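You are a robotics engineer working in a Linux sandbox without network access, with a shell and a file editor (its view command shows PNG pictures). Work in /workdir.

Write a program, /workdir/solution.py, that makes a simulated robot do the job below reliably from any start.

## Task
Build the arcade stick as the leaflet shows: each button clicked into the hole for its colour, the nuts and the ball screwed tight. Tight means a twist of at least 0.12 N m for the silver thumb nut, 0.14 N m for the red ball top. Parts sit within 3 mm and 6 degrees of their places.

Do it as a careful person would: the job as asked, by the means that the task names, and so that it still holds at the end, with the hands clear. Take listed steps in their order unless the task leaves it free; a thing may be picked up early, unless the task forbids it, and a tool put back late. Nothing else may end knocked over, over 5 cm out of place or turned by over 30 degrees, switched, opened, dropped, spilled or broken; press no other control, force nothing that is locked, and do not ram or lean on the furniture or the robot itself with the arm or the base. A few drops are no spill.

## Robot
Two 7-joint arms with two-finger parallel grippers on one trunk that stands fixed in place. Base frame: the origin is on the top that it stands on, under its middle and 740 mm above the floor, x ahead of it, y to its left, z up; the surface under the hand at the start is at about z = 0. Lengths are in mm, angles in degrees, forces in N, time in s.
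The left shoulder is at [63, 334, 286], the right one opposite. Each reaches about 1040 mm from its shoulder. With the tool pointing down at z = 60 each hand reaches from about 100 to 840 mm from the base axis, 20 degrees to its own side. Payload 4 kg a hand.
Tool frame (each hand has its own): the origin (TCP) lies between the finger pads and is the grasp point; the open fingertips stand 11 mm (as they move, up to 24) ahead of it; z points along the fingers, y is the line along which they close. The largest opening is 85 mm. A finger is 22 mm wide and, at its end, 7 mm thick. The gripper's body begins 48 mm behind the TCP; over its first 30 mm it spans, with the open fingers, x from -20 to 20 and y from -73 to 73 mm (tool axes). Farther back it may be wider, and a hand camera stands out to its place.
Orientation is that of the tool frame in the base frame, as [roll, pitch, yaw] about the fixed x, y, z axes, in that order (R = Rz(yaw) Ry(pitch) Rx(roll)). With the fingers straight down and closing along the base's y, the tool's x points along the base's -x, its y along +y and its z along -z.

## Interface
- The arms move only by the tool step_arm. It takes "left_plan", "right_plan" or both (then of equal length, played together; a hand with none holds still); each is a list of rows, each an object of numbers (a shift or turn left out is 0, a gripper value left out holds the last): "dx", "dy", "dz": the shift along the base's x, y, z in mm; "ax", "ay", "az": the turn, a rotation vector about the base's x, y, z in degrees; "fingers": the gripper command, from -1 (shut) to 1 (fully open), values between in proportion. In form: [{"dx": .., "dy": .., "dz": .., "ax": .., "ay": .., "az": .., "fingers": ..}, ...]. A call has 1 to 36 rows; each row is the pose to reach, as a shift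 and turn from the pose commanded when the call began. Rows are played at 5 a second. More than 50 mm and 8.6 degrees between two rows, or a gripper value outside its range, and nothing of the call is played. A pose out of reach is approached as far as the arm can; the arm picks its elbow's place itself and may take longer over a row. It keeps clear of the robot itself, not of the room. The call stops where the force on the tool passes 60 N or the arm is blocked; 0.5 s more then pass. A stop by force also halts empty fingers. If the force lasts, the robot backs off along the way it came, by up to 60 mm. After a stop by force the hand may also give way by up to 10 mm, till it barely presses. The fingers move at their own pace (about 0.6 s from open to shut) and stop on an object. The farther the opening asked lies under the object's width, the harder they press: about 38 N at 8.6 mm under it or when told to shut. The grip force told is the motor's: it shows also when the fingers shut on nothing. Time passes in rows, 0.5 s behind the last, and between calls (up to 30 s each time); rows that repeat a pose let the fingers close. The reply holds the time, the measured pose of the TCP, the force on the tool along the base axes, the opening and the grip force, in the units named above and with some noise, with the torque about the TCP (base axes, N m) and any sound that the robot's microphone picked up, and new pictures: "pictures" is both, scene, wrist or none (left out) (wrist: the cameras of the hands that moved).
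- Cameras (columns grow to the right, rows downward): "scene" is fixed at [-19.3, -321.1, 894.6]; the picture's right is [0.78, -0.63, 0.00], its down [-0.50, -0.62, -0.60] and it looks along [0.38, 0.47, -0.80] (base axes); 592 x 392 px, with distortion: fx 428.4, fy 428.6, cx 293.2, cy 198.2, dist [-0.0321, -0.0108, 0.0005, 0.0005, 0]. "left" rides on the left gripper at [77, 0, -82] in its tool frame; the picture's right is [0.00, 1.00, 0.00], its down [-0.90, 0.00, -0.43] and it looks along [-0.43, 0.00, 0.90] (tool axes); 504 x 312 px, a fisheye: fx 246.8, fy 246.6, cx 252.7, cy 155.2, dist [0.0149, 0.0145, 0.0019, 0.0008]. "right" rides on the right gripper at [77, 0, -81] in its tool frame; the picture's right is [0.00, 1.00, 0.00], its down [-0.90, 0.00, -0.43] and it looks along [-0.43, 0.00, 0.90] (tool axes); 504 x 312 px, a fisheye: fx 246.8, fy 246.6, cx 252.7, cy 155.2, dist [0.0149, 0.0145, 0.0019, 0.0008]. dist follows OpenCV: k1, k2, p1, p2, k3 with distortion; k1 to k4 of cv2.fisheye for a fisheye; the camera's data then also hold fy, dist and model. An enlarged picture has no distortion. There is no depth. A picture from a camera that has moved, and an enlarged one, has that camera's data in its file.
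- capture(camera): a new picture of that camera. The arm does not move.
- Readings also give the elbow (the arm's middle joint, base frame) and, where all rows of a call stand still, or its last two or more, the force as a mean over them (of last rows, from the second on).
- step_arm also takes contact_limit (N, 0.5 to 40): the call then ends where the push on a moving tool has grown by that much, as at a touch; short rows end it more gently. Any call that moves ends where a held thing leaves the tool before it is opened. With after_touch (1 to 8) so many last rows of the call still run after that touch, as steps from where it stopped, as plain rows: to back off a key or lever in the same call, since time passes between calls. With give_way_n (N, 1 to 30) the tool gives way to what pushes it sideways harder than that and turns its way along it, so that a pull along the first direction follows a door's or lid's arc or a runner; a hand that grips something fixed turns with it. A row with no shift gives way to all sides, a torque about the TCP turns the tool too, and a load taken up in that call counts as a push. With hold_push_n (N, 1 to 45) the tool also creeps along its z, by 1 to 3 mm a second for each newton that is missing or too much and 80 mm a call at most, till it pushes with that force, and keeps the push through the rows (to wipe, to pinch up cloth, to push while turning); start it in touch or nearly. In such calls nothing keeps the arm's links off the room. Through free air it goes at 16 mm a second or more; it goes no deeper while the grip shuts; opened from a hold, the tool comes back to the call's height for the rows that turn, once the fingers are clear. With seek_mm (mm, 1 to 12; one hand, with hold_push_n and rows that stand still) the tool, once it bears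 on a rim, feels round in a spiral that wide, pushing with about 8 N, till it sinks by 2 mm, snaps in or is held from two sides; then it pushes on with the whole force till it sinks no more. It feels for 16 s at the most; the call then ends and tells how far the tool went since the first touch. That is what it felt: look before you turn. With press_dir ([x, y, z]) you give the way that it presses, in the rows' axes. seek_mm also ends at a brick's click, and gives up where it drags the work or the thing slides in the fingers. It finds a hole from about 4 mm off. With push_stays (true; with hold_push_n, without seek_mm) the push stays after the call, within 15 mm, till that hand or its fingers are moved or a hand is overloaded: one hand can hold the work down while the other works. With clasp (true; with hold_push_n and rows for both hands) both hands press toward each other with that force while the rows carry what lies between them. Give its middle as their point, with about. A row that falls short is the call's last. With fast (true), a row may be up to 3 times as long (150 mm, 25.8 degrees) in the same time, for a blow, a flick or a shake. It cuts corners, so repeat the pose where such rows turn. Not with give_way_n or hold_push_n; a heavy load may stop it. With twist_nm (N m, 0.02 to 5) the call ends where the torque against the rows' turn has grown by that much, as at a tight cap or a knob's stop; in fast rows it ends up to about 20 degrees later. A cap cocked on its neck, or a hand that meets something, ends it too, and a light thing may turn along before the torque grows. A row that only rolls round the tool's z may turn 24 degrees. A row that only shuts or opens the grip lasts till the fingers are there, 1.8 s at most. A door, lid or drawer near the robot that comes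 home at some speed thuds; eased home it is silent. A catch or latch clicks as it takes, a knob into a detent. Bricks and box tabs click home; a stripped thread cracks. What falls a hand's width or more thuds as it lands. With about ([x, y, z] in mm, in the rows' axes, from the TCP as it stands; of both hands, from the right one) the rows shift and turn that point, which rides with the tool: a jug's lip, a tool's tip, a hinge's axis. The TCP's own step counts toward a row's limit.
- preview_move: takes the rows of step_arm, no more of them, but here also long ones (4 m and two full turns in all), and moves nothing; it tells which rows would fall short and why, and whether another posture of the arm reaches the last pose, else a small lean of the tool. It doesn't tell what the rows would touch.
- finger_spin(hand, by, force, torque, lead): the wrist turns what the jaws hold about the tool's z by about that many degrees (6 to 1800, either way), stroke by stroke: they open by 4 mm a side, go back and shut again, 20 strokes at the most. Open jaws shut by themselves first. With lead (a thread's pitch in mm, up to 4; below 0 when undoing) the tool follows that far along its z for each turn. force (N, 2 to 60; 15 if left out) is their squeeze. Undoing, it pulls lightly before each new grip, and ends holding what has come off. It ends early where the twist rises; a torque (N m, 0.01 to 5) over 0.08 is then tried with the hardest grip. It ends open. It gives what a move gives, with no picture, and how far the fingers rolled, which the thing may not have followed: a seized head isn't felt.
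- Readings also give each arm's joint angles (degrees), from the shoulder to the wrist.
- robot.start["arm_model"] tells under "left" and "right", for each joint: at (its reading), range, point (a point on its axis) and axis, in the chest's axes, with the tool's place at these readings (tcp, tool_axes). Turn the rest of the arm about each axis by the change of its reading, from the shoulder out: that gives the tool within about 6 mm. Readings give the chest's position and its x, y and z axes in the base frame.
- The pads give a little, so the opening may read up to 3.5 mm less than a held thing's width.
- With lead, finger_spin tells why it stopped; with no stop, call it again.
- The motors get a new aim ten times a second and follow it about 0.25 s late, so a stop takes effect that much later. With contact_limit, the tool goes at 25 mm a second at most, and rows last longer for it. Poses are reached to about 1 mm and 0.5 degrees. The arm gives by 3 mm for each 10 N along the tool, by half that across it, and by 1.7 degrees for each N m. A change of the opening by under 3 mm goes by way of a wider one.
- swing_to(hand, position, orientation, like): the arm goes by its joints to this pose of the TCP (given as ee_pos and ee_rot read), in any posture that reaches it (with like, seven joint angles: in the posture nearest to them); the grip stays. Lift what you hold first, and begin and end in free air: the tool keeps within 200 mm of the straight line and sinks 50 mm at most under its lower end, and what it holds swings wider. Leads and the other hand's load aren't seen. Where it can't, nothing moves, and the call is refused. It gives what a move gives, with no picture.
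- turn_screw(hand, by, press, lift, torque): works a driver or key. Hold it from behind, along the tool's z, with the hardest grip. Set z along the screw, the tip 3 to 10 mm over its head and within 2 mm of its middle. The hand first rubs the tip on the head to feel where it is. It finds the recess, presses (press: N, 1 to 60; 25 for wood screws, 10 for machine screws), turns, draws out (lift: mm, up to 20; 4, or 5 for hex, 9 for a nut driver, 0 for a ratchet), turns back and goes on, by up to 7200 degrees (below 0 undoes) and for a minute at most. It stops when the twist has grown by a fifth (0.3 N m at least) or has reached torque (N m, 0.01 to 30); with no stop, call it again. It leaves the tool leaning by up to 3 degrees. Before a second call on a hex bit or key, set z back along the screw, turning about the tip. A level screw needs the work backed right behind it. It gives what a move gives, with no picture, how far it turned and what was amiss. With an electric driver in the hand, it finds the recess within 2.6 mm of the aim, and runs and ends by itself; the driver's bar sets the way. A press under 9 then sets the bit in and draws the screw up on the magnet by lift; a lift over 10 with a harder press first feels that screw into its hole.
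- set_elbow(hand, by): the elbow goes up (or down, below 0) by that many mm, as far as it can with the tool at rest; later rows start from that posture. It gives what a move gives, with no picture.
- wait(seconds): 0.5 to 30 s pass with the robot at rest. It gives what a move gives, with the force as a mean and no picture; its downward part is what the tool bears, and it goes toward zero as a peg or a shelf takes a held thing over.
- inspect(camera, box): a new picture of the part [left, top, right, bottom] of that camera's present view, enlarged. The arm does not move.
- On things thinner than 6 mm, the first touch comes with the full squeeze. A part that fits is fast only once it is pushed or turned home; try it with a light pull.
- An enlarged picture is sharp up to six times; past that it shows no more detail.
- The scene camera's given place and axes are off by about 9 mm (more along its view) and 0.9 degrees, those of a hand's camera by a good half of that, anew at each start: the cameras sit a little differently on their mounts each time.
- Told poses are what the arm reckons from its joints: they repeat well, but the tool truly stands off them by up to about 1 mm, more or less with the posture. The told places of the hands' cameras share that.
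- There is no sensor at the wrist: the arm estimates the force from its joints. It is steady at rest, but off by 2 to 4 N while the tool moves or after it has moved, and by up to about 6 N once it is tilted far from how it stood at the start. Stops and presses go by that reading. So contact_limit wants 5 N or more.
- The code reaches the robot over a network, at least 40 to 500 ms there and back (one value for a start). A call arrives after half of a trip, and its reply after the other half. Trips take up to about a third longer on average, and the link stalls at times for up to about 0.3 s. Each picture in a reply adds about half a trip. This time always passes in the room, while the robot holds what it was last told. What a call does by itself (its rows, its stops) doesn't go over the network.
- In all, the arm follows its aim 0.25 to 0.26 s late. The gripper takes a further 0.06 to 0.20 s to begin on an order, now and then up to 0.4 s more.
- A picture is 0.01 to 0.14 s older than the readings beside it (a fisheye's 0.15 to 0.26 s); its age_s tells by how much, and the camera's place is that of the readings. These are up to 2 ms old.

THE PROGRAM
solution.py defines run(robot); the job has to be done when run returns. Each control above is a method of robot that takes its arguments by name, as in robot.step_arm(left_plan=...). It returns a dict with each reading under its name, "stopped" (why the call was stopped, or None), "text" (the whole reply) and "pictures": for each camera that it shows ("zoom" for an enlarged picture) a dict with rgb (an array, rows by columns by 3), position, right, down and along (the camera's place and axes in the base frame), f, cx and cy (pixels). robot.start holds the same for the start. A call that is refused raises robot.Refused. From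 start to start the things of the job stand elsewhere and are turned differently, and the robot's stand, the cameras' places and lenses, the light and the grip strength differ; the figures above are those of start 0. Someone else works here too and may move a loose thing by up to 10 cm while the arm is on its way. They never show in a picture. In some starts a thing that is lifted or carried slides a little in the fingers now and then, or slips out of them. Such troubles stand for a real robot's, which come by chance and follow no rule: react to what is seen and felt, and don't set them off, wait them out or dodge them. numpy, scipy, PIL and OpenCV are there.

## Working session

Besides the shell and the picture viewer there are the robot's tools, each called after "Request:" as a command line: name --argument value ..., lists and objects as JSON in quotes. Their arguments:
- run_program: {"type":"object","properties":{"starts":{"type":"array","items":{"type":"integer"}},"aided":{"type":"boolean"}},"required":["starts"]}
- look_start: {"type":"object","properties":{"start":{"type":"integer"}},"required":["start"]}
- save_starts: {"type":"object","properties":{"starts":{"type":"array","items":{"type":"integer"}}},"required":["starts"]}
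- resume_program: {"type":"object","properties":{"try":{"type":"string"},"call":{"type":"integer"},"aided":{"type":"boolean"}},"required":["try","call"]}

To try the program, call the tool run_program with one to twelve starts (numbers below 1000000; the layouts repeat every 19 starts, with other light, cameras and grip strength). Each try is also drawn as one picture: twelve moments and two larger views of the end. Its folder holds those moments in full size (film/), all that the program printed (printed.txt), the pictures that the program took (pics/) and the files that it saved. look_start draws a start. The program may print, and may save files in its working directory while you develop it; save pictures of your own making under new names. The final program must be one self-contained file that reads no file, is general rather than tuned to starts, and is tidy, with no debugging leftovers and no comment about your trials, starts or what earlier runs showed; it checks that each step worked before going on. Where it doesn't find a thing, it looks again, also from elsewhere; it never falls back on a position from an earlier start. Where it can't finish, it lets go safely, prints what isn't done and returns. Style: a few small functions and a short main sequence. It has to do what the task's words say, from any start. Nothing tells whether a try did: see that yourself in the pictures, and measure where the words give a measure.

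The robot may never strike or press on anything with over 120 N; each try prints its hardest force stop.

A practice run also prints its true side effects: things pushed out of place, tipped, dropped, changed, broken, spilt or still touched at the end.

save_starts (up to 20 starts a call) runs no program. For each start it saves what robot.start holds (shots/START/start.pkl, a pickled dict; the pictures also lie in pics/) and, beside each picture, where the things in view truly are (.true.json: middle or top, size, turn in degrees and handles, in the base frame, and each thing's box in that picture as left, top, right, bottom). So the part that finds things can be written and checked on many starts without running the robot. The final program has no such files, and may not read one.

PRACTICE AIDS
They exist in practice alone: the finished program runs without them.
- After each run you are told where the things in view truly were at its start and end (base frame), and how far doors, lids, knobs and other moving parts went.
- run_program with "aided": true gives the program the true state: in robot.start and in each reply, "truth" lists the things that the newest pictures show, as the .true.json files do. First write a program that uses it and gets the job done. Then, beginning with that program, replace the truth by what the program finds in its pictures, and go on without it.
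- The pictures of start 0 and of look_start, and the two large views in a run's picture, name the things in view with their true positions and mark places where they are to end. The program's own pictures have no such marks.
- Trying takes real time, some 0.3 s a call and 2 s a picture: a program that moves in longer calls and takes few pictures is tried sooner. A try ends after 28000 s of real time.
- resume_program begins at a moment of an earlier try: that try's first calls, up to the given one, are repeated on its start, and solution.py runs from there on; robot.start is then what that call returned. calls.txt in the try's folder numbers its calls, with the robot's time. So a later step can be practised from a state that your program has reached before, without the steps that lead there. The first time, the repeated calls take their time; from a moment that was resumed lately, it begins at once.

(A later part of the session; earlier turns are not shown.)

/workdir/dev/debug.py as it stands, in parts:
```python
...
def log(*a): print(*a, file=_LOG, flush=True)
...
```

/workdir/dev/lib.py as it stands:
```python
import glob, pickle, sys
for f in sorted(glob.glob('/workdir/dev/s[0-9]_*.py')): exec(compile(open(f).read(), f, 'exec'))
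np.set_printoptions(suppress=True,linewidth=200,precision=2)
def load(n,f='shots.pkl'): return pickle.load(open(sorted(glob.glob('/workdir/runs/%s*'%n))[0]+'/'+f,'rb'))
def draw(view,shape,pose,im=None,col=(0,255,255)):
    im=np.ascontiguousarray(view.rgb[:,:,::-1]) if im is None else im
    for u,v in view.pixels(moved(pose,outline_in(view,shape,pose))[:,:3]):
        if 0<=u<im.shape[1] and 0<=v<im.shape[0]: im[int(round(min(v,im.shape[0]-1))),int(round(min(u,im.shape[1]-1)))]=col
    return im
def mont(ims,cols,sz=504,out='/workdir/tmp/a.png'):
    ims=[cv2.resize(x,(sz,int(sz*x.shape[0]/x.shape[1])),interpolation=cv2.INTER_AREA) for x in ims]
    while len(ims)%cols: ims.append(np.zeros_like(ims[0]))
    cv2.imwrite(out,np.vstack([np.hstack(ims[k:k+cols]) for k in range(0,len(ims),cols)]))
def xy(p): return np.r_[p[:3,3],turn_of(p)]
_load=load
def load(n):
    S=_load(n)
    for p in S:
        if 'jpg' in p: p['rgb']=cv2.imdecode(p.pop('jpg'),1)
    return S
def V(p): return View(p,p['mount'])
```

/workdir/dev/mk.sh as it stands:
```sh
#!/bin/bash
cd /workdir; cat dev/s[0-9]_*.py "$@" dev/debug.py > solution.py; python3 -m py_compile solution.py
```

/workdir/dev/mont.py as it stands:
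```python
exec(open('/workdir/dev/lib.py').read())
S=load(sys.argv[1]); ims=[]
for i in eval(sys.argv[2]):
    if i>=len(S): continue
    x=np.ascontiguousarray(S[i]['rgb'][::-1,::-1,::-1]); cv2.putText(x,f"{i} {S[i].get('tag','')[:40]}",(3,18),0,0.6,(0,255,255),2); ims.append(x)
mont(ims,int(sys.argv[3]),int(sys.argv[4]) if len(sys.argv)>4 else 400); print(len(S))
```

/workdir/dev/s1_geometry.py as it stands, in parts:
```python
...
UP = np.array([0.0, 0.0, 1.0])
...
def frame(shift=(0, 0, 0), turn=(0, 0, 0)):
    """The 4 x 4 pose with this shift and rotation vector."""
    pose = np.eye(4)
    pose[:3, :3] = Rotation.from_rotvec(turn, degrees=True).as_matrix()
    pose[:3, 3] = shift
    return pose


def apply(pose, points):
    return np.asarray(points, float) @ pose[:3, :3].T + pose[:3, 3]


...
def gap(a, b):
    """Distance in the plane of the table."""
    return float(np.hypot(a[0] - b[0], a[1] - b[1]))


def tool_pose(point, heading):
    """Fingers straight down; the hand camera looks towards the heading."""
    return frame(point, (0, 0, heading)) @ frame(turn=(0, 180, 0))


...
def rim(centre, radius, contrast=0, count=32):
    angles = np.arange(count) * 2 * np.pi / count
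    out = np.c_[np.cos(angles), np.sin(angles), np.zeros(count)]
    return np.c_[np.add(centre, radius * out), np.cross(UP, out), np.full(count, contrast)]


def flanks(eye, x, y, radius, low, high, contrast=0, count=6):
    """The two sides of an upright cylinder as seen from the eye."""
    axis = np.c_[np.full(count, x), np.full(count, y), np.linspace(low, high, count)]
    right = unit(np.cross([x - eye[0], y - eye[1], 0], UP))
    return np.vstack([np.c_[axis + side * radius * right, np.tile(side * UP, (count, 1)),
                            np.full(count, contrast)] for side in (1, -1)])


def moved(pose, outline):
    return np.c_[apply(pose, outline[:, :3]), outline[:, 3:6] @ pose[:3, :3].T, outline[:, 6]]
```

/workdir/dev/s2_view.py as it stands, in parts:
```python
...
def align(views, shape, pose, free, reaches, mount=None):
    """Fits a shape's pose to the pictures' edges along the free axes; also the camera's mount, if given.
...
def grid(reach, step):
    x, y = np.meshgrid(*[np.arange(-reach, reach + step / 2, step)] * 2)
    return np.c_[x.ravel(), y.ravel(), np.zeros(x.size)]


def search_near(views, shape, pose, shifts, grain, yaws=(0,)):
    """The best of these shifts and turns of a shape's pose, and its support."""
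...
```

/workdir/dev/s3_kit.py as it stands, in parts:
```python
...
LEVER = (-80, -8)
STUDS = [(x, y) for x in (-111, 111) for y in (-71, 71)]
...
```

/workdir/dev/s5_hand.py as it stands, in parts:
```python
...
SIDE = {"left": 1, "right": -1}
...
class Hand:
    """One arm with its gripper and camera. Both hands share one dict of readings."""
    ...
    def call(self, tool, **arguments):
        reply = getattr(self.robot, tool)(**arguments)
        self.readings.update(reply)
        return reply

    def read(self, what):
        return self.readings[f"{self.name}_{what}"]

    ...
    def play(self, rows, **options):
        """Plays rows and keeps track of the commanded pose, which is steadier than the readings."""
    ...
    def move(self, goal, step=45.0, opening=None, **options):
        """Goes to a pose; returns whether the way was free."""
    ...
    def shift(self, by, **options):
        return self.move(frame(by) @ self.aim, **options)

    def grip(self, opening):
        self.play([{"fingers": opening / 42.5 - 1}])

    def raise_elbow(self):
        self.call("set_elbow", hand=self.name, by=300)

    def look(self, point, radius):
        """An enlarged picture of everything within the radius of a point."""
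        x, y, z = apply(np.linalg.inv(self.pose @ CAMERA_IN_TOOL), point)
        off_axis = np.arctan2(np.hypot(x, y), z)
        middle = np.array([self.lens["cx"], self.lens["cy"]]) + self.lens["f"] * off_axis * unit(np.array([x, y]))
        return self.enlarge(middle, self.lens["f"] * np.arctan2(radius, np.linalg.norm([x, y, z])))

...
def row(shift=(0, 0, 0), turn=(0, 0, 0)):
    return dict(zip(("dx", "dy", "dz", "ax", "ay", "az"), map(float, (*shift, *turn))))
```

View /workdir/start0/pics/000_scene.png

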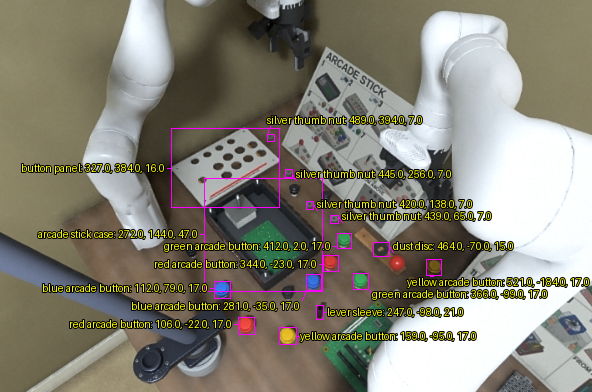

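```bash
cd /workdir; cat runs/011_start0/log.txt | cut -c1-220 | tail -70; python3 dev/mont.py 011 "[13,14,15,16,17,22,23,24,25]" 3 504; python3 -c "
import json
for t in json.load(open('shots/0/pics/000_scene.true.json')) if 1 else []: print(t)
" 2>&1 | cut -c1-250 | head -30; ls shots/0 shots/0/pics
```

```text
calib left [327.37 383.77  18.     0.     0.    -0.06] [ 0.34  4.05  4.87  0.3   0.01 -0.17] 0.9214929214929215
#20 move l t 35.4 [291.8, 143.7, 252.1] [-179.9, 0.2, -128.9] F [0.5, 1.4, -0.4] w 85.3 0.1 e [75, 322, 706] j7 91  
#22 shot 5 look
#23 move l t 39.5 [292.3, 144.5, 232.1] [179.8, 0.3, -28.7] F [0.5, 2.7, 0.1] w 85.3 0.1 e [84, 312, 706] j7 -8  
#25 shot 6 look
[272. 144.  52.   0.   0. -90.] 0.929712011606667
[272.3  143.78  52.    -0.    -0.   -90.05] 0.9267015706806283
[272.5  143.69  52.    -0.    -0.   -90.02] 0.6420454545454546
#26 move l t 43.5 [327.9, 375.0, 160.3] [-179.9, -0.2, -36.8] F [0.6, 3.3, 0.1] w 59.3 0.1 e [122, 319, 702] j7 54  
#27 move l t 44.5 [327.1, 375.3, 75.1] [179.9, 0.2, -36.9] F [-0.1, -0.1, -0.5] w 59.3 0.0 e [221, 317, 674] j7 68  
#29 shot 7 look
again [327.35 383.53  18.     0.     0.    -0.08] 0.8595317725752508
#30 move l t 46.2 [327.6, 374.8, 42.5] [179.9, 0.1, -36.9] F [0.0, 2.0, 0.3] w 59.3 0.0 e [260, 332, 656] j7 73  
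#31 move l t 48.3 [326.8, 375.5, 30.3] [179.9, 0.0, -36.9] F [1.2, 1.7, -0.7] w 59.3 0.0 e [274, 343, 648] j7 74  
#32 grip l t 50.0 [326.9, 375.4, 30.5] [180.0, 0.0, -37.2] F [-0.1, 1.6, 1.5] w 44.7 37.7 e [274, 343, 648] j7 74  
#33 shot 8 look
#34 move<shift l t 51.1 [327.4, 375.0, 40.2] [180.0, -0.1, -37.3] F [-0.7, 1.1, -1.5] w 44.7 37.8 e [262, 336, 655] j7 73  
#35 move<shift l t 52.6 [326.2, 375.7, 140.2] [180.0, 0.0, -37.3] F [-0.8, 2.0, -2.9] w 44.7 36.8 e [143, 317, 698] j7 57  
#36 shot 9 look
held [ 0.1  -0.01 -0.2   0.06  0.08 -0.06] 0.5531135531135531
#37 move l t 55.4 [314.4, 144.1, 139.1] [180.0, 0.1, -37.3] F [-0.5, 2.9, -2.2] w 44.7 37.2 e [140, 244, 690] j7 9  
#38 move l t 58.1 [314.6, 144.1, 139.6] [-179.9, 0.0, -127.2] F [-1.5, 0.5, -2.0] w 44.7 37.2 e [161, 275, 691] j7 89  
#39 move l t 59.3 [264.0, 144.4, 119.0] [-179.9, 0.0, -127.1] F [1.5, 2.1, -0.4] w 44.7 36.6 e [149, 271, 693] j7 81  
#41 move l t 62.1 [263.9, 144.4, 86.1] [180.0, 0.0, -127.0] F [-1.2, 1.3, -1.0] w 44.7 37.5 e [176, 243, 681] j7 81  
#42 shot 10 look
held [-0.58  0.49 -0.04 -0.02  0.01 -0.09] 0.652014652014652 [-0.85  0.26 21.56 -0.02  0.01  0.07]
#43 move l t 63.0 [263.9, 143.3, 84.8] [180.0, 0.0, -127.0] F [-1.2, 1.4, -2.6] w 44.7 37.0 e [177, 242, 680] j7 81  
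#44 shot 11 look
held [ 0.46  0.54  0.05 -0.01  0.01 -0.01] 0.6483516483516484 [ 0.75  0.57 20.29 -0.03  0.02  0.07]
#45 move l t 63.9 [263.9, 143.3, 84.9] [-179.9, 0.0, -127.0] F [-0.9, 1.8, -1.8] w 44.7 37.3 e [177, 242, 680] j7 81  
#46 move l t 67.4 [263.7, 143.0, 64.8] [-179.9, 0.1, -127.1] F [-0.9, -0.2, 2.3] w 44.7 37.2 e [195, 225, 670] j7 80 stopped in row 13 (left hand): the force on the tool changed by as much as was asked; the commanded pos
down [ 0.59 -0.15  0.29  0.09  0.03 -0.02]
#47 grip l t 68.8 [263.9, 143.1, 64.7] [-179.9, 0.0, -127.0] F [-0.6, 1.0, -0.3] w 60.1 0.1 e [196, 225, 670] j7 80  
#48 move<shift l t 70.2 [263.9, 143.4, 80.2] [-179.8, 0.0, -127.0] F [0.0, 2.1, -2.4] w 60.1 0.0 e [182, 239, 678] j7 81  
#49 move<shift l t 71.4 [263.8, 143.7, 199.8] [-179.7, 0.0, -127.0] F [-0.1, 1.9, 0.0] w 60.1 0.1 e [87, 317, 706] j7 84  
#50 grip l t 72.6 [263.7, 143.6, 199.4] [-179.8, 0.0, -127.0] F [-0.4, 2.2, -0.5] w 84.8 0.0 e [88, 317, 705] j7 84  
#51 shot 12 look
seated [ 0.33  0.5  -1.39 -1.86 -0.27  0.11] 0.6666666666666666
#52 move<shift l t 73.9 [263.3, 143.8, 320.2] [-179.7, 0.0, -127.1] F [0.7, 2.2, -1.4] w 84.8 0.0 e [38, 352, 705] j7 86  
#53 move l t 76.4 [470.1, 308.9, 369.9] [-180.0, 0.0, -90.2] F [0.4, 1.3, 1.0] w 84.8 0.0 e [156, 314, 695] j7 91  
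#55 shot 13 
#56 move l t 79.7 [250.4, 310.5, 369.7] [-180.0, 0.0, -90.2] F [1.0, 0.8, -0.5] w 84.8 0.1 e [-57, 377, 687] j7 79  
#58 shot 14 
#59 move l t 83.4 [181.1, 150.8, 370.2] [-179.9, -0.2, 0.0] F [0.4, 1.3, -0.9] w 84.8 0.0 e [-74, 336, 685] j7 -35  
#61 shot 15 
#62 move l t 88.3 [269.7, 90.3, 370.1] [-180.0, -0.1, -90.1] F [0.5, 0.0, 0.4] w 84.8 0.2 e [71, 332, 707] j7 41  
#64 shot 16 
#65 move l t 91.0 [480.2, 90.8, 369.1] [179.8, 0.0, -90.1] F [0.3, 1.0, -0.1] w 84.8 0.0 e [234, 284, 666] j7 53  
#67 shot 17 
#68 move l t 94.9 [300.8, 339.8, 539.8] [179.9, 0.0, -90.1] F [0.5, -0.7, 0.2] w 84.8 0.1 e [22, 328, 705] j7 94  
#69 move<calibrate r t 99.8 [272.2, 183.7, 251.9] [-179.8, -0.1, -52.7] F [-0.6, 0.7, -2.3] w 85.3 0.1 e [189, -114, 623] j7 -126  
#71 shot 18 look<calibrate
#72 move<calibrate r t 103.3 [271.9, 73.8, 192.1] [-179.9, -0.3, 22.3] F [-0.7, 0.1, -1.3] w 85.3 0.0 e [224, -200, 651] j7 -57  
#74 shot 19 look<calibrate
#75 move<calibrate r t 107.3 [272.4, 173.8, 252.6] [179.9, 0.0, 107.2] F [-0.8, 1.0, -1.8] w 85.3 0.1 e [262, -138, 602] j7 20  
#77 shot 20 look<calibrate
#78 move<calibrate r t 111.8 [272.5, 63.3, 201.6] [-179.8, 0.0, -178.2] F [-1.0, 0.4, -1.6] w 85.3 0.0 e [227, -212, 654] j7 102  
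#80 shot 21 look<calibrate
[0.83, 0.8, 0.8, 0.74]
calib right [272.56 143.19  52.     0.     0.   -89.76] [ 2.7   0.53  0.34  0.59 -0.08 -0.02] 0.8257575757575758
#81 move<shift r t 115.2 [272.1, 13.8, 301.9] [180.0, 0.1, -178.3] F [-1.6, -1.0, -1.6] w 85.3 0.0 e [163, -270, 690] j7 114  
#82 move r t 118.2 [480.5, -80.6, 369.4] [-179.7, 0.0, 90.0] F [-0.1, 0.3, -1.7] w 85.3 0.1 e [222, -257, 667] j7 57  
#84 shot 22 
#85 move r t 121.5 [270.8, -79.5, 370.2] [-180.0, 0.0, 90.1] F [0.3, -0.9, -0.5] w 85.3 0.0 e [76, -325, 706] j7 40  
#87 shot 23 
#88 move r t 125.3 [180.3, -129.8, 370.0] [179.8, 0.0, -0.1] F [-0.3, -0.7, -1.3] w 85.3 0.0 e [-10, -378, 698] j7 -52  
#90 shot 24 
#91 move r t 129.8 [479.2, -200.1, 369.7] [-179.8, -0.1, -90.0] F [-0.5, -0.8, -2.3] w 85.3 0.1 e [182, -303, 688] j7 -108  
#93 shot 25 
real 170.18982005119324
26
time_s
things
shots/0:
pics
start.pkl

shots/0/pics:
000_left.json
000_left.png
000_left.true.json
000_right.json
000_right.png
000_right.true.json
000_scene.json
000_scene.png
000_scene.true.json
```

View /workdir/tmp/a.png

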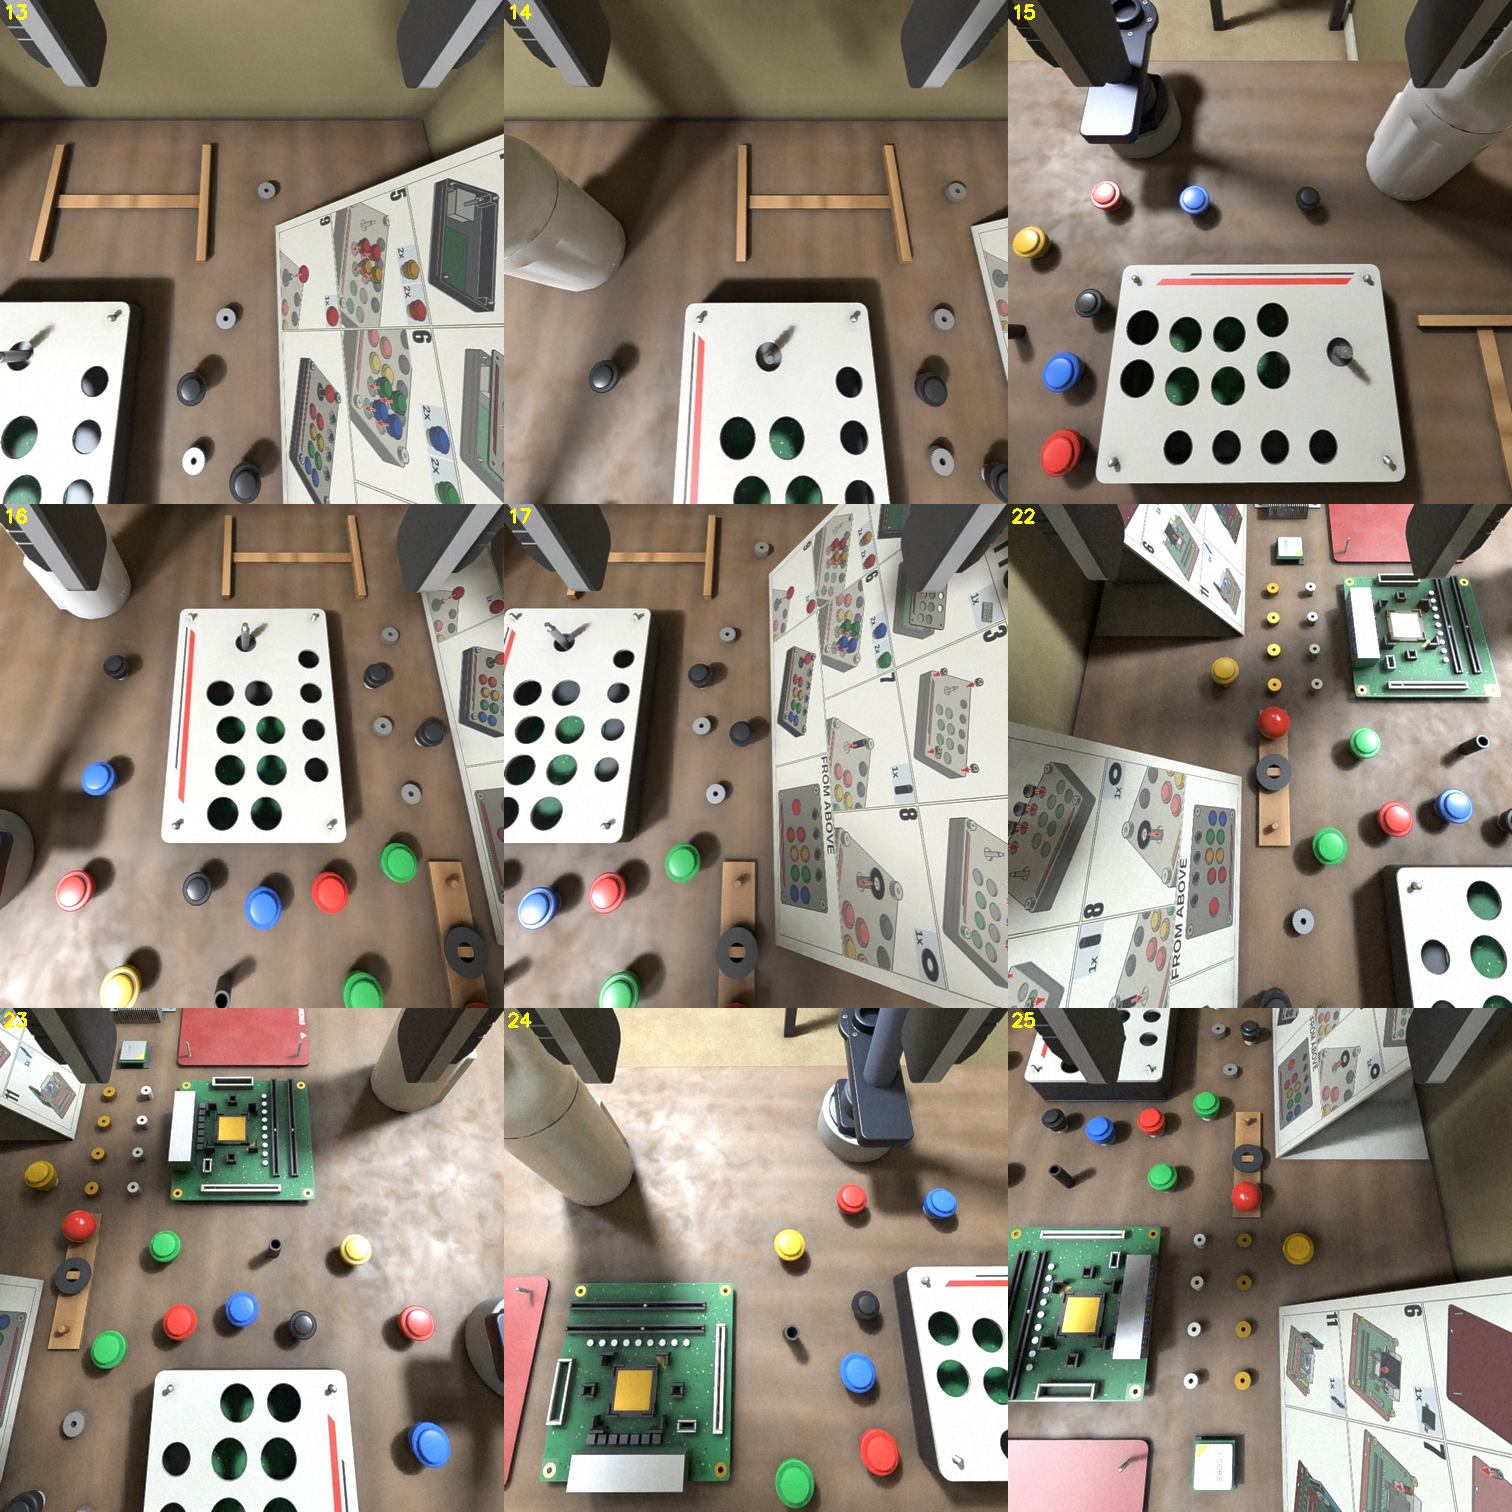

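```bash
cd /workdir; python3 -c "
import json
for t in json.load(open('shots/0/pics/000_scene.true.json'))['things']: print(t)
" 2>&1 | cut -c1-250 | head -30
```

```text
{'name': 'arcade stick case', 'centre': [272.0, 144.0, 47.0], 'size': [250.0, 170.0, 94.0], 'yaw': -90.0, 'tilt': 0, 'foot_top_z': [0.0, 94.0], 'box': [204, 178, 322, 291]}
{'name': 'button panel', 'centre': [327.0, 384.0, 16.0], 'size': [250.0, 170.0, 4.0], 'yaw': 0.0, 'tilt': 0, 'foot_top_z': [14.0, 18.0], 'box': [171, 128, 279, 207]}
{'name': 'lever sleeve', 'centre': [247.0, -98.0, 21.0], 'size': [14.0, 14.0, 42.0], 'yaw': 10.0, 'tilt': 0, 'foot_top_z': [0.0, 42.0], 'box': [316, 305, 323, 319]}
{'name': 'dust disc', 'centre': [464.0, -70.0, 15.0], 'size': [38.0, 38.0, 2.0], 'yaw': -90.0, 'tilt': 0, 'foot_top_z': [14.0, 16.0], 'box': [373, 242, 389, 256]}
{'name': 'silver thumb nut', 'centre': [489.0, 394.0, 7.0], 'size': [20.0, 20.0, 13.0], 'yaw': -120.0, 'tilt': 0, 'foot_top_z': [0.0, 13.0], 'box': [267, 134, 274, 141]}
{'name': 'silver thumb nut', 'centre': [445.0, 256.0, 7.0], 'size': [20.0, 20.0, 13.0], 'yaw': -66.0, 'tilt': 0, 'foot_top_z': [0.0, 13.0], 'box': [285, 169, 292, 177]}
{'name': 'silver thumb nut', 'centre': [420.0, 138.0, 7.0], 'size': [20.0, 20.0, 13.0], 'yaw': 25.0, 'tilt': 0, 'foot_top_z': [0.0, 13.0], 'box': [306, 201, 313, 209]}
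{'name': 'silver thumb nut', 'centre': [439.0, 65.0, 7.0], 'size': [20.0, 20.0, 13.0], 'yaw': 164.0, 'tilt': 0, 'foot_top_z': [0.0, 13.0], 'box': [330, 215, 338, 223]}
{'name': 'red arcade button', 'centre': [344.0, -23.0, 17.0], 'size': [33.0, 33.0, 34.0], 'yaw': -16.0, 'tilt': 0, 'foot_top_z': [0.0, 34.0], 'box': [323, 255, 338, 271]}
{'name': 'red arcade button', 'centre': [106.0, -22.0, 17.0], 'size': [33.0, 33.0, 34.0], 'yaw': -165.0, 'tilt': 0, 'foot_top_z': [0.0, 34.0], 'box': [238, 317, 254, 334]}
{'name': 'yellow arcade button', 'centre': [159.0, -95.0, 17.0], 'size': [33.0, 33.0, 34.0], 'yaw': -28.0, 'tilt': 0, 'foot_top_z': [0.0, 34.0], 'box': [279, 327, 296, 344]}
{'name': 'yellow arcade button', 'centre': [521.0, -184.0, 17.0], 'size': [33.0, 33.0, 34.0], 'yaw': 141.0, 'tilt': 0, 'foot_top_z': [0.0, 34.0], 'box': [426, 259, 441, 275]}
{'name': 'green arcade button', 'centre': [412.0, 2.0, 17.0], 'size': [33.0, 33.0, 34.0], 'yaw': -86.0, 'tilt': 0, 'foot_top_z': [0.0, 34.0], 'box': [337, 233, 351, 248]}
{'name': 'green arcade button', 'centre': [366.0, -99.0, 17.0], 'size': [33.0, 33.0, 34.0], 'yaw': -173.0, 'tilt': 0, 'foot_top_z': [0.0, 34.0], 'box': [353, 273, 368, 289]}
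{'name': 'blue arcade button', 'centre': [281.0, -35.0, 17.0], 'size': [33.0, 33.0, 34.0], 'yaw': -69.0, 'tilt': 0, 'foot_top_z': [0.0, 34.0], 'box': [306, 274, 321, 290]}
{'name': 'blue arcade button', 'centre': [112.0, 79.0, 17.0], 'size': [33.0, 33.0, 34.0], 'yaw': -4.0, 'tilt': 0, 'foot_top_z': [0.0, 34.0], 'box': [214, 281, 230, 298]}
```

```bash
cd /workdir; cat >> dev/s1_geometry.py <<'EOF'


def turned_shape(stack, bore=0.0):
    """The shape of a stack of upright cylinders (radius, low, high): its outline as an eye sees it."""
    def shape(eye):
        outline = np.vstack([rim((0, 0, z), radius) for radius, *ends in stack for z in ends]
                            + [flanks(eye, 0, 0, radius, low + 1, high - 1, 0, int(high - low) // 3)
                               for radius, low, high in stack])
        ray = eye - outline[:, :3]
        nearest = -(outline[:, :2] * ray[:, :2]).sum(1) / (ray[:, :2] ** 2).sum(1)
        seen = np.ones(len(outline), bool)
        for radius, low, high in stack:
            first, last = (np.maximum((z - outline[:, 2]) / ray[:, 2], 0) for z in (low, high))
            passes = outline[:, :2] + np.clip(nearest, first, last)[:, None] * ray[:, :2]
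            seen &= (last == first) | (np.linalg.norm(passes, axis=1) > radius - 0.1)
        return np.vstack([outline[seen], rim((0, 0, stack[-1][2]), bore, -1, 16 if bore else 0)])
    return shape


def ball_shape(radius):
    def shape(eye):
        sight = eye - radius * UP
        share = radius / np.linalg.norm(sight)
        facing = frame(radius * UP, Rotation.align_vectors(sight, UP)[0].as_rotvec(degrees=True))
        return moved(facing, rim(share * radius * UP, radius * np.sqrt(1 - share ** 2), 0, 48))
    return shape
EOF
python3 - <<'EOF'
import re
s=open('/workdir/dev/s1_geometry.py').read()
s=s.replace("angles = np.arange(count) * 2 * np.pi / count","angles = np.linspace(0, 2 * np.pi, count, endpoint=False)")
open('/workdir/dev/s1_geometry.py','w').write(s)
EOF
cat > tmp/t1.py <<'EOF'
exec(open('/workdir/dev/lib.py').read())
import json
for k in range(19):
    T={}
    for f in glob.glob(f'/workdir/shots/{k}/pics/*.true.json'):
        for t in json.load(open(f))['things']: T[t['name']]=t
    t=T['arcade stick case']; c=frame((*t['centre'][:2],52),(0,0,t['yaw']))
    print(k,[(int(gap(apply(c,(*s,0)),(60,330))),int(gap(apply(c,(*s,0)),(60,-330)))) for s in STUDS+[LEVER]])
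S=load('011')
ims=[]
for i,p in ((16,(430,195,0)),(14,(140,205,0)),(16,(465,120,0)),(23,(215,-20,0))):
    v=V(S[i]); shape=turned_shape([(13.5,20,24),(10,24,30)])
    best=search_near([v],shape,frame(p),grid(40,1.5),1.5); print(xy(best[0]),best[1])
EOF
python3 tmp/t1.py; tail -5 runs/011_start0/calls.txt | cut -c1-200
```

```text
0 [(159, 601), (292, 649), (328, 389), (410, 460), (229, 590)]
1 [(228, 568), (355, 630), (396, 366), (480, 457), (298, 564)]
2 [(254, 419), (119, 559), (370, 513), (294, 633), (203, 487)]
3 [(197, 608), (330, 673), (359, 409), (446, 500), (268, 606)]
4 [(205, 615), (341, 673), (353, 410), (446, 492), (275, 609)]
5 [(187, 710), (329, 762), (273, 501), (384, 572), (249, 701)]
6 [(188, 553), (309, 605), (374, 343), (447, 421), (256, 543)]
7 [(357, 315), (219, 456), (456, 419), (359, 532), (304, 384)]
8 [(200, 628), (338, 685), (341, 422), (437, 503), (270, 622)]
9 [(188, 553), (309, 605), (374, 343), (447, 421), (256, 543)]
10 [(95, 674), (237, 708), (234, 456), (319, 505), (159, 656)]
11 [(205, 615), (341, 673), (353, 410), (446, 492), (275, 609)]
12 [(209, 623), (346, 681), (351, 418), (447, 501), (279, 617)]
13 [(143, 650), (284, 695), (284, 436), (375, 500), (211, 637)]
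14 [(188, 553), (309, 605), (374, 343), (447, 421), (256, 543)]
15 [(192, 711), (333, 761), (274, 500), (386, 570), (254, 701)]
16 [(205, 615), (341, 673), (353, 410), (446, 492), (275, 609)]
17 [(186, 553), (307, 605), (372, 343), (445, 421), (254, 543)]
18 [(143, 650), (284, 695), (284, 436), (375, 500), (211, 637)]
[415.5 197.    0.    0.    0.    0. ] 0.731431330190057
[128.5 222.    0.    0.    0.    0. ] 0.7781841250125247
[467. 125.   0.   0.   0.   0.] 0.7350575669557624
[236.5 -10.5   0.    0.    0.    0. ] 0.8362820768553415
89 126.2 s set_elbow
90 126.2 s inspect
91 129.8 s step_arm
92 130.7 s set_elbow
93 130.8 s inspect
```

```bash
cd /workdir; cat > dev/e4.py <<'EOF'

def setup(robot):
    import pickle
    try:
        s0=pickle.load(open('/workdir/shots/0/start.pkl','rb')); log('read ok')
    except Exception as e:
        log('no read',e); s0={'arm_model':{'left':{'point':[[60,330,156]]},'right':{'point':[[60,-330,156]]}},'pictures':{n:{'cx':252.7,'cy':155.2,'f':246.8,'rgb':np.zeros((312,504,3))} for n in SIDE}}
    log(list(robot.start.keys()))
    robot.start=dict(robot.start); robot.start['arm_model']=s0['arm_model']; robot.start['pictures']=s0['pictures']
    readings=dict(robot.start); L,R=Hand(robot,'left',readings),Hand(robot,'right',readings)
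    L.mount=frame((0.34,4.05,4.87),(0.3,0.01,-0.17)); R.mount=frame((2.7,0.53,0.34),(0.59,-0.08,-0.02))
    return L,R
NUT=turned_shape([(10,0,13)],2.75)
BUTTON=turned_shape([(14.7,13,24),(16.5,24,28),(12.5,28,34)])
BLACK=turned_shape([(13.5,20,24),(10,24,30)])
def closeup(h,shape,p,heading,z=110,base=0):
    h.move(tool_pose((*p[:2],z),heading)); h.raise_elbow()
    v=h.look((*p[:2],15+base),35)
    pose,s=search_near([v],shape,frame((*p[:2],base)),grid(12,1),1)
    pose,_,q=align([v],shape,pose,(0,1),(2,1,0.7)); log('closeup',xy(pose),s,q)
    return pose[:3,3]
def run(robot):
    L,R=setup(robot)
    case=frame((272.56,143.19,52),(0,0,-89.76))
    h=R
    h.move(tool_pose((400,-60,200),0))
    # nut
    p=closeup(h,NUT,(439,65),0)
    h.move(tool_pose(p+(0,0,60),0),opening=36)
    h.move(tool_pose(p+(0,0,2+23.7),0),step=5,contact_limit=10)
    h.grip(0); h.look(p+(0,0,7),30)
    h.shift((0,0,90),step=20); h.look(h.point-(0,0,18),30)
    s=apply(case,(111,71,0))
    h.move(tool_pose(s+(0,0,25.7+25),0)); h.raise_elbow(); h.look(s+(0,0,15),35)
    h.move(tool_pose(s+(0,0,25.7+15),0),step=5); h.look(s+(0,0,15),35)
    h.move(tool_pose(s+(0,0,25.7-2),0),step=1.5,contact_limit=6); h.look(s+(0,0,10),35)
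    r=h.play([row()]*3,hold_push_n=6); log(r['text'])
    for k in range(3):
        r=h.call('finger_spin',hand=h.name,by=1800,force=15,torque=0.2,lead=0.8); log(r['text']); h.aim=h.pose
        h.look(s+(0,0,10),35)
        if r['stopped'] or 'twist' in r['text']: break
    h.shift((0,0,80),step=20); h.grip(85)
    # black
    p=closeup(h,BLACK,(236.5,-10.5),90)
    h.move(tool_pose(p+(0,0,70),90)); h.look(p+(0,0,15),25)
    h.move(tool_pose(p+(0,-90,60),90)); h.look(p+(0,0,15),25)
    h.shift((0,0,80))
    # button
    p=closeup(h,BUTTON,(344,-23),0)
    h.move(tool_pose(p+(0,0,70),0),opening=42)
    h.move(tool_pose(p+(0,0,28.7+23.7),0),step=5,contact_limit=10)
    h.grip(0); h.look(p+(0,0,25),35)
    h.shift((0,0,90),step=20); h.look(h.point-(0,0,28),35)
    s=apply(case,(-20,-35,0))
    h.move(tool_pose(s+(0,0,52.4+20),0)); h.raise_elbow(); h.look(s+(0,0,15),45)
    h.move(tool_pose(s+(0,0,52.4-26),0),step=3,contact_limit=8); h.look(s+(0,0,10),35)
    r=h.play([row()]*3,hold_push_n=15); log(r['text']); h.look(s+(0,0,10),35)
    r=h.play([row()]*3,hold_push_n=30); log(r['text']); h.look(s+(0,0,10),35)
    r=h.play([row()]*3,hold_push_n=40); log(r['text']); h.look(s+(0,0,10),35)
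    h.grip(32); h.shift((0,0,70),step=20); h.grip(85); h.look(s+(0,0,10),35)
EOF
dev/mk.sh dev/e4.py
```

```text
(no output)
```

Request:
resume_program --try "011_start0" --call 92

```text
start 0: the program ran to its end; ended at 370 s after 58 calls; force stops 0; side effects: none; picture: runs/012_start0/film.png
truly, at the start (base frame, mm): arcade stick case middle [272.0, 144.0, 47.0], turned -90.0 degrees; button panel middle [327.0, 384.0, 16.0], turned 0.0 degrees; lever sleeve middle [247.0, -98.0, 21.0], turned 10.0 degrees; dust disc middle [464.0, -70.0, 15.0], turned -90.0 degrees; silver thumb nut middle [489.0, 394.0, 7.0], turned -120.0 degrees; silver thumb nut middle [445.0, 256.0, 7.0], turned -66.0 degrees; silver thumb nut middle [420.0, 138.0, 7.0], turned 25.0 degrees; silver thumb nut middle [439.0, 65.0, 7.0], turned 164.0 degrees; red arcade button middle [344.0, -23.0, 17.0], turned -16.0 degrees; red arcade button middle [106.0, -22.0, 17.0], turned -165.0 degrees; yellow arcade button middle [159.0, -95.0, 17.0], turned -28.0 degrees; yellow arcade button middle [521.0, -184.0, 17.0], turned 141.0 degrees; green arcade button middle [412.0, 2.0, 17.0], turned -86.0 degrees; green arcade button middle [366.0, -99.0, 17.0], turned -173.0 degrees; blue arcade button middle [281.0, -35.0, 17.0], turned -69.0 degrees; blue arcade button middle [112.0, 79.0, 17.0], turned -4.0 degrees
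truly, at the end (base frame, mm): arcade stick case middle [272.0, 144.0, 47.0], turned -90.0 degrees; button panel middle [273.0, 143.0, 50.0], turned -90.0 degrees; lever sleeve middle [247.0, -98.0, 21.0], turned 10.0 degrees; dust disc middle [464.0, -70.0, 15.0], turned -90.0 degrees; silver thumb nut middle [489.0, 394.0, 7.0], turned -120.0 degrees; silver thumb nut middle [445.0, 256.0, 7.0], turned -66.0 degrees; silver thumb nut middle [420.0, 138.0, 7.0], turned 25.0 degrees; silver thumb nut middle [343.0, 33.0, 58.0], turned 131.0 degrees; red arcade button middle [237.0, 163.0, 45.0], turned -16.0 degrees; red arcade button middle [106.0, -22.0, 17.0], turned -165.0 degrees; yellow arcade button middle [159.0, -95.0, 17.0], turned -28.0 degrees; yellow arcade button middle [521.0, -184.0, 17.0], turned 141.0 degrees; green arcade button middle [412.0, 2.0, 17.0], turned -86.0 degrees; green arcade button middle [366.0, -99.0, 17.0], turned -173.0 degrees; blue arcade button middle [281.0, -35.0, 17.0], turned -69.0 degrees; blue arcade button middle [112.0, 79.0, 17.0], turned -4.0 degrees
```

```bash
cd /workdir; cat runs/012_start0/log.txt | cut -c1-700 | grep -v "^left_\|^right_\|^chest"; python3 dev/mont.py 012 "range(20)" 5 380
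```

```text
read ok
['stopped', 'text', 'time', 'left_ee_pos', 'left_ee_rot', 'left_force', 'left_torque', 'left_gripper_width', 'left_grip_force', 'left_joint angles', 'left_elbow', 'right_ee_pos', 'right_ee_rot', 'right_force', 'right_torque', 'right_gripper_width', 'right_grip_force', 'right_joint angles', 'right_elbow', 'right hand out of reach, approached as far as the arm can', 'chest position', 'chest axes', 'pictures', 'arm_model']
#1 move r t 137.8 [399.6, -60.0, 200.9] [-180.0, 0.1, -179.9] F [-1.7, -0.9, -1.1] w 85.3 0.1 e [299, -332, 632] j7 111  
#2 move<closeup r t 139.2 [439.0, 65.7, 110.2] [-179.8, 0.1, 179.9] F [-0.7, -0.5, -1.2] w 85.3 0.1 e [371, -214, 545] j7 104  
#4 shot 0 look<closeup
closeup [439.61  64.97   0.     0.     0.     0.  ] 0.9113620253929438 0.5972222222222222
#5 move r t 142.8 [439.6, 65.2, 60.4] [179.9, 0.2, 179.8] F [0.1, -0.9, -1.0] w 36.4 0.1 e [304, -138, 569] j7 125  
#6 move r t 144.8 [440.1, 64.5, 25.7] [180.0, 0.2, 179.8] F [-0.8, -1.1, -0.9] w 36.4 0.1 e [316, -127, 552] j7 124  
#7 grip r t 145.9 [440.1, 64.6, 25.6] [180.0, 0.2, -179.7] F [-0.9, -0.3, -1.2] w 19.2 37.7 e [316, -128, 552] j7 124  
#8 shot 1 look
#9 move<shift r t 147.7 [440.0, 64.2, 115.7] [180.0, 0.2, -179.7] F [-0.4, -0.2, -2.5] w 19.2 37.4 e [288, -155, 593] j7 126  
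#10 shot 2 look
#11 move r t 149.0 [343.9, 32.3, 102.8] [-180.0, 0.1, 179.8] F [-1.0, -0.6, -1.9] w 19.2 38.0 e [242, -171, 630] j7 118  
#13 shot 3 look
#14 move r t 151.5 [344.1, 32.7, 92.4] [-180.0, 0.0, 179.8] F [-1.5, -1.2, -0.9] w 19.2 37.8 e [247, -166, 625] j7 118  
#15 shot 4 look
#16 move r t 154.4 [344.5, 32.6, 82.3] [-180.0, 0.0, 179.7] F [-0.7, -1.0, -0.9] w 19.2 37.6 e [249, -160, 621] j7 118 stopped in row 11 (right hand): the force on the tool changed by as much as was asked; the commanded pose now  {'stopped in row 11 (right hand)': "the force on the tool changed by as much as was asked; the commanded pose now lies on the row's line, as far along as the tool got"}
#17 shot 5 look
#18  r t 155.7 [344.5, 32.6, 82.2] [-180.0, 0.0, 179.8] F [-2.2, -3.2, 7.1] w 19.2 37.9 e [249, -160, 621] j7 118  
time: 155.7
right joints allow a turn about the tool's z of: [360.0, -100.0]
#19  r t 219.3 [343.4, 32.5, 80.3] [179.8, 0.4, -130.7] F [-0.5, 0.5, -2.3] w 29.6 0.1 e [122, -54, 597] j7 -150  {'fingers rolled': 1030.0, 'strokes': 6}
time: 219.3
fingers rolled: 1030.0
strokes: 6
#20 shot 6 look
#21  r t 289.9 [342.9, 32.7, 78.7] [-179.9, 0.8, -160.7] F [-2.1, -0.6, -1.1] w 29.6 0.1 e [101, -35, 583] j7 -175  {'fingers rolled': 930.0, 'strokes': 6}
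time: 289.9
fingers rolled: 930.0
strokes: 6
#22 shot 7 look
#23  r t 326.5 [342.8, 32.3, 78.4] [179.8, -0.4, 25.4] F [-2.1, -1.6, -1.8] w 29.6 0.1 e [222, -139, 624] j7 -29 the twist at the wrist rose to the torque asked for {'fingers rolled': 219.0, 'strokes': 4}
time: 326.5
fingers rolled: 219.0
strokes: 4
stopped: the twist at the wrist rose to the torque asked for
#24 shot 8 look
#25 move<shift r t 328.1 [342.6, 32.5, 158.4] [179.8, -0.5, 25.4] F [-1.6, -0.1, -1.2] w 29.6 0.1 e [194, -176, 654] j7 -28  
#26 grip r t 329.6 [342.5, 32.6, 158.4] [179.8, -0.4, 25.4] F [-1.5, -0.6, -1.0] w 84.8 0.0 e [194, -175, 653] j7 -28  
#27 move<closeup r t 333.2 [236.4, -10.5, 109.9] [-179.9, -0.1, -90.3] F [-1.7, -1.1, -1.7] w 84.8 0.1 e [96, -149, 664] j7 -133  
#29 shot 9 look<closeup
closeup [224.44 -22.17   0.     0.     0.     0.  ] 0.4389166772442179 0.41237113402061853
#30 move r t 335.7 [224.4, -23.2, 70.3] [-180.0, -0.1, -90.1] F [-1.5, -1.4, -1.9] w 84.8 0.1 e [151, -152, 656] j7 -148  
#31 shot 10 look
#32 move r t 337.0 [224.5, -112.2, 59.9] [179.9, 0.2, -90.0] F [-2.1, -0.2, -1.1] w 84.8 0.1 e [167, -191, 668] j7 -138  
#33 shot 11 look
#34 move<shift r t 338.0 [224.8, -112.5, 140.3] [180.0, 0.1, -90.1] F [0.0, -0.1, -3.1] w 84.8 0.1 e [108, -266, 699] j7 -141  
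#35 move<closeup r t 345.2 [344.6, -22.8, 110.1] [179.7, 0.0, -179.9] F [-0.5, -1.2, -1.2] w 84.8 0.0 e [348, -289, 590] j7 90  
#37 shot 12 look<closeup
closeup [343.64 -23.46   0.     0.     0.     0.  ] 0.8858116230138167 0.7476635514018691
#38 move r t 348.6 [343.4, -23.1, 70.1] [179.7, 0.0, 179.9] F [-1.5, 0.4, -1.7] w 42.1 0.1 e [268, -202, 628] j7 115  
#39 move r t 350.0 [343.5, -23.0, 52.5] [179.8, 0.0, -180.0] F [-0.4, -0.7, -0.6] w 42.1 0.1 e [276, -192, 619] j7 114  
#40 grip r t 351.0 [343.4, -23.3, 52.5] [-180.0, -0.2, 180.0] F [-1.4, 0.5, -1.2] w 24.7 37.8 e [277, -192, 619] j7 114  
#41 shot 13 look
#42 move<shift r t 352.9 [343.5, -23.8, 142.2] [-180.0, -0.2, 180.0] F [-1.4, -0.9, -1.2] w 24.7 37.4 e [237, -237, 656] j7 118  
#43 shot 14 look
#44 move r t 355.3 [239.4, 163.2, 124.5] [179.9, 0.1, 179.9] F [-1.6, -1.7, -1.6] w 24.7 37.5 e [215, -101, 603] j7 96  
#46 shot 15 look
#47 move r t 360.6 [237.4, 163.2, 80.7] [180.0, 0.1, 180.0] F [-2.7, 2.6, -0.3] w 24.7 37.4 e [194, -74, 592] j7 102 stopped in row 16 (right hand): the force on the tool changed by as much as was asked; the commanded pose now  {'heard': 'snap', 'stopped in row 16 (right hand)': "the force on the tool changed by as much as was asked; the commanded pose now lies on the row's line, as far along as the tool got"}
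#48 shot 16 look
#49  r t 361.9 [237.4, 163.2, 80.7] [180.0, 0.1, 180.0] F [-4.4, -3.2, 16.3] w 24.7 37.9 e [194, -74, 592] j7 102  
time: 361.9
right joints allow a turn about the tool's z of: [300.0, -110.0]
#50 shot 17 look
#51  r t 363.2 [237.4, 163.2, 80.6] [179.9, 0.2, 180.0] F [-6.4, -8.8, 31.0] w 24.7 37.6 e [194, -74, 592] j7 102  
time: 363.2
right joints allow a turn about the tool's z of: [300.0, -110.0]
#52 shot 18 look
#53  r t 364.4 [237.4, 163.2, 80.4] [179.8, 0.3, -179.9] F [-7.0, -11.7, 39.5] w 24.7 37.6 e [194, -74, 592] j7 102  
time: 364.4
right joints allow a turn about the tool's z of: [300.0, -110.0]
#54 shot 19 look
#55 grip r t 366.9 [236.4, 163.8, 80.2] [179.9, 0.2, 180.0] F [-1.3, -0.9, -1.4] w 32.5 0.0 e [194, -74, 592] j7 101  
#56 move<shift r t 368.2 [237.9, 163.0, 128.3] [-180.0, 0.1, 180.0] F [-1.4, 0.0, -2.9] w 32.5 0.1 e [188, -95, 611] j7 102  
#57 grip r t 369.6 [237.8, 163.1, 128.0] [-179.9, 0.1, 180.0] F [-1.0, 0.1, -2.9] w 84.8 0.0 e [188, -95, 610] j7 102  
#58 shot 20 look
real 457.45600509643555
21
```

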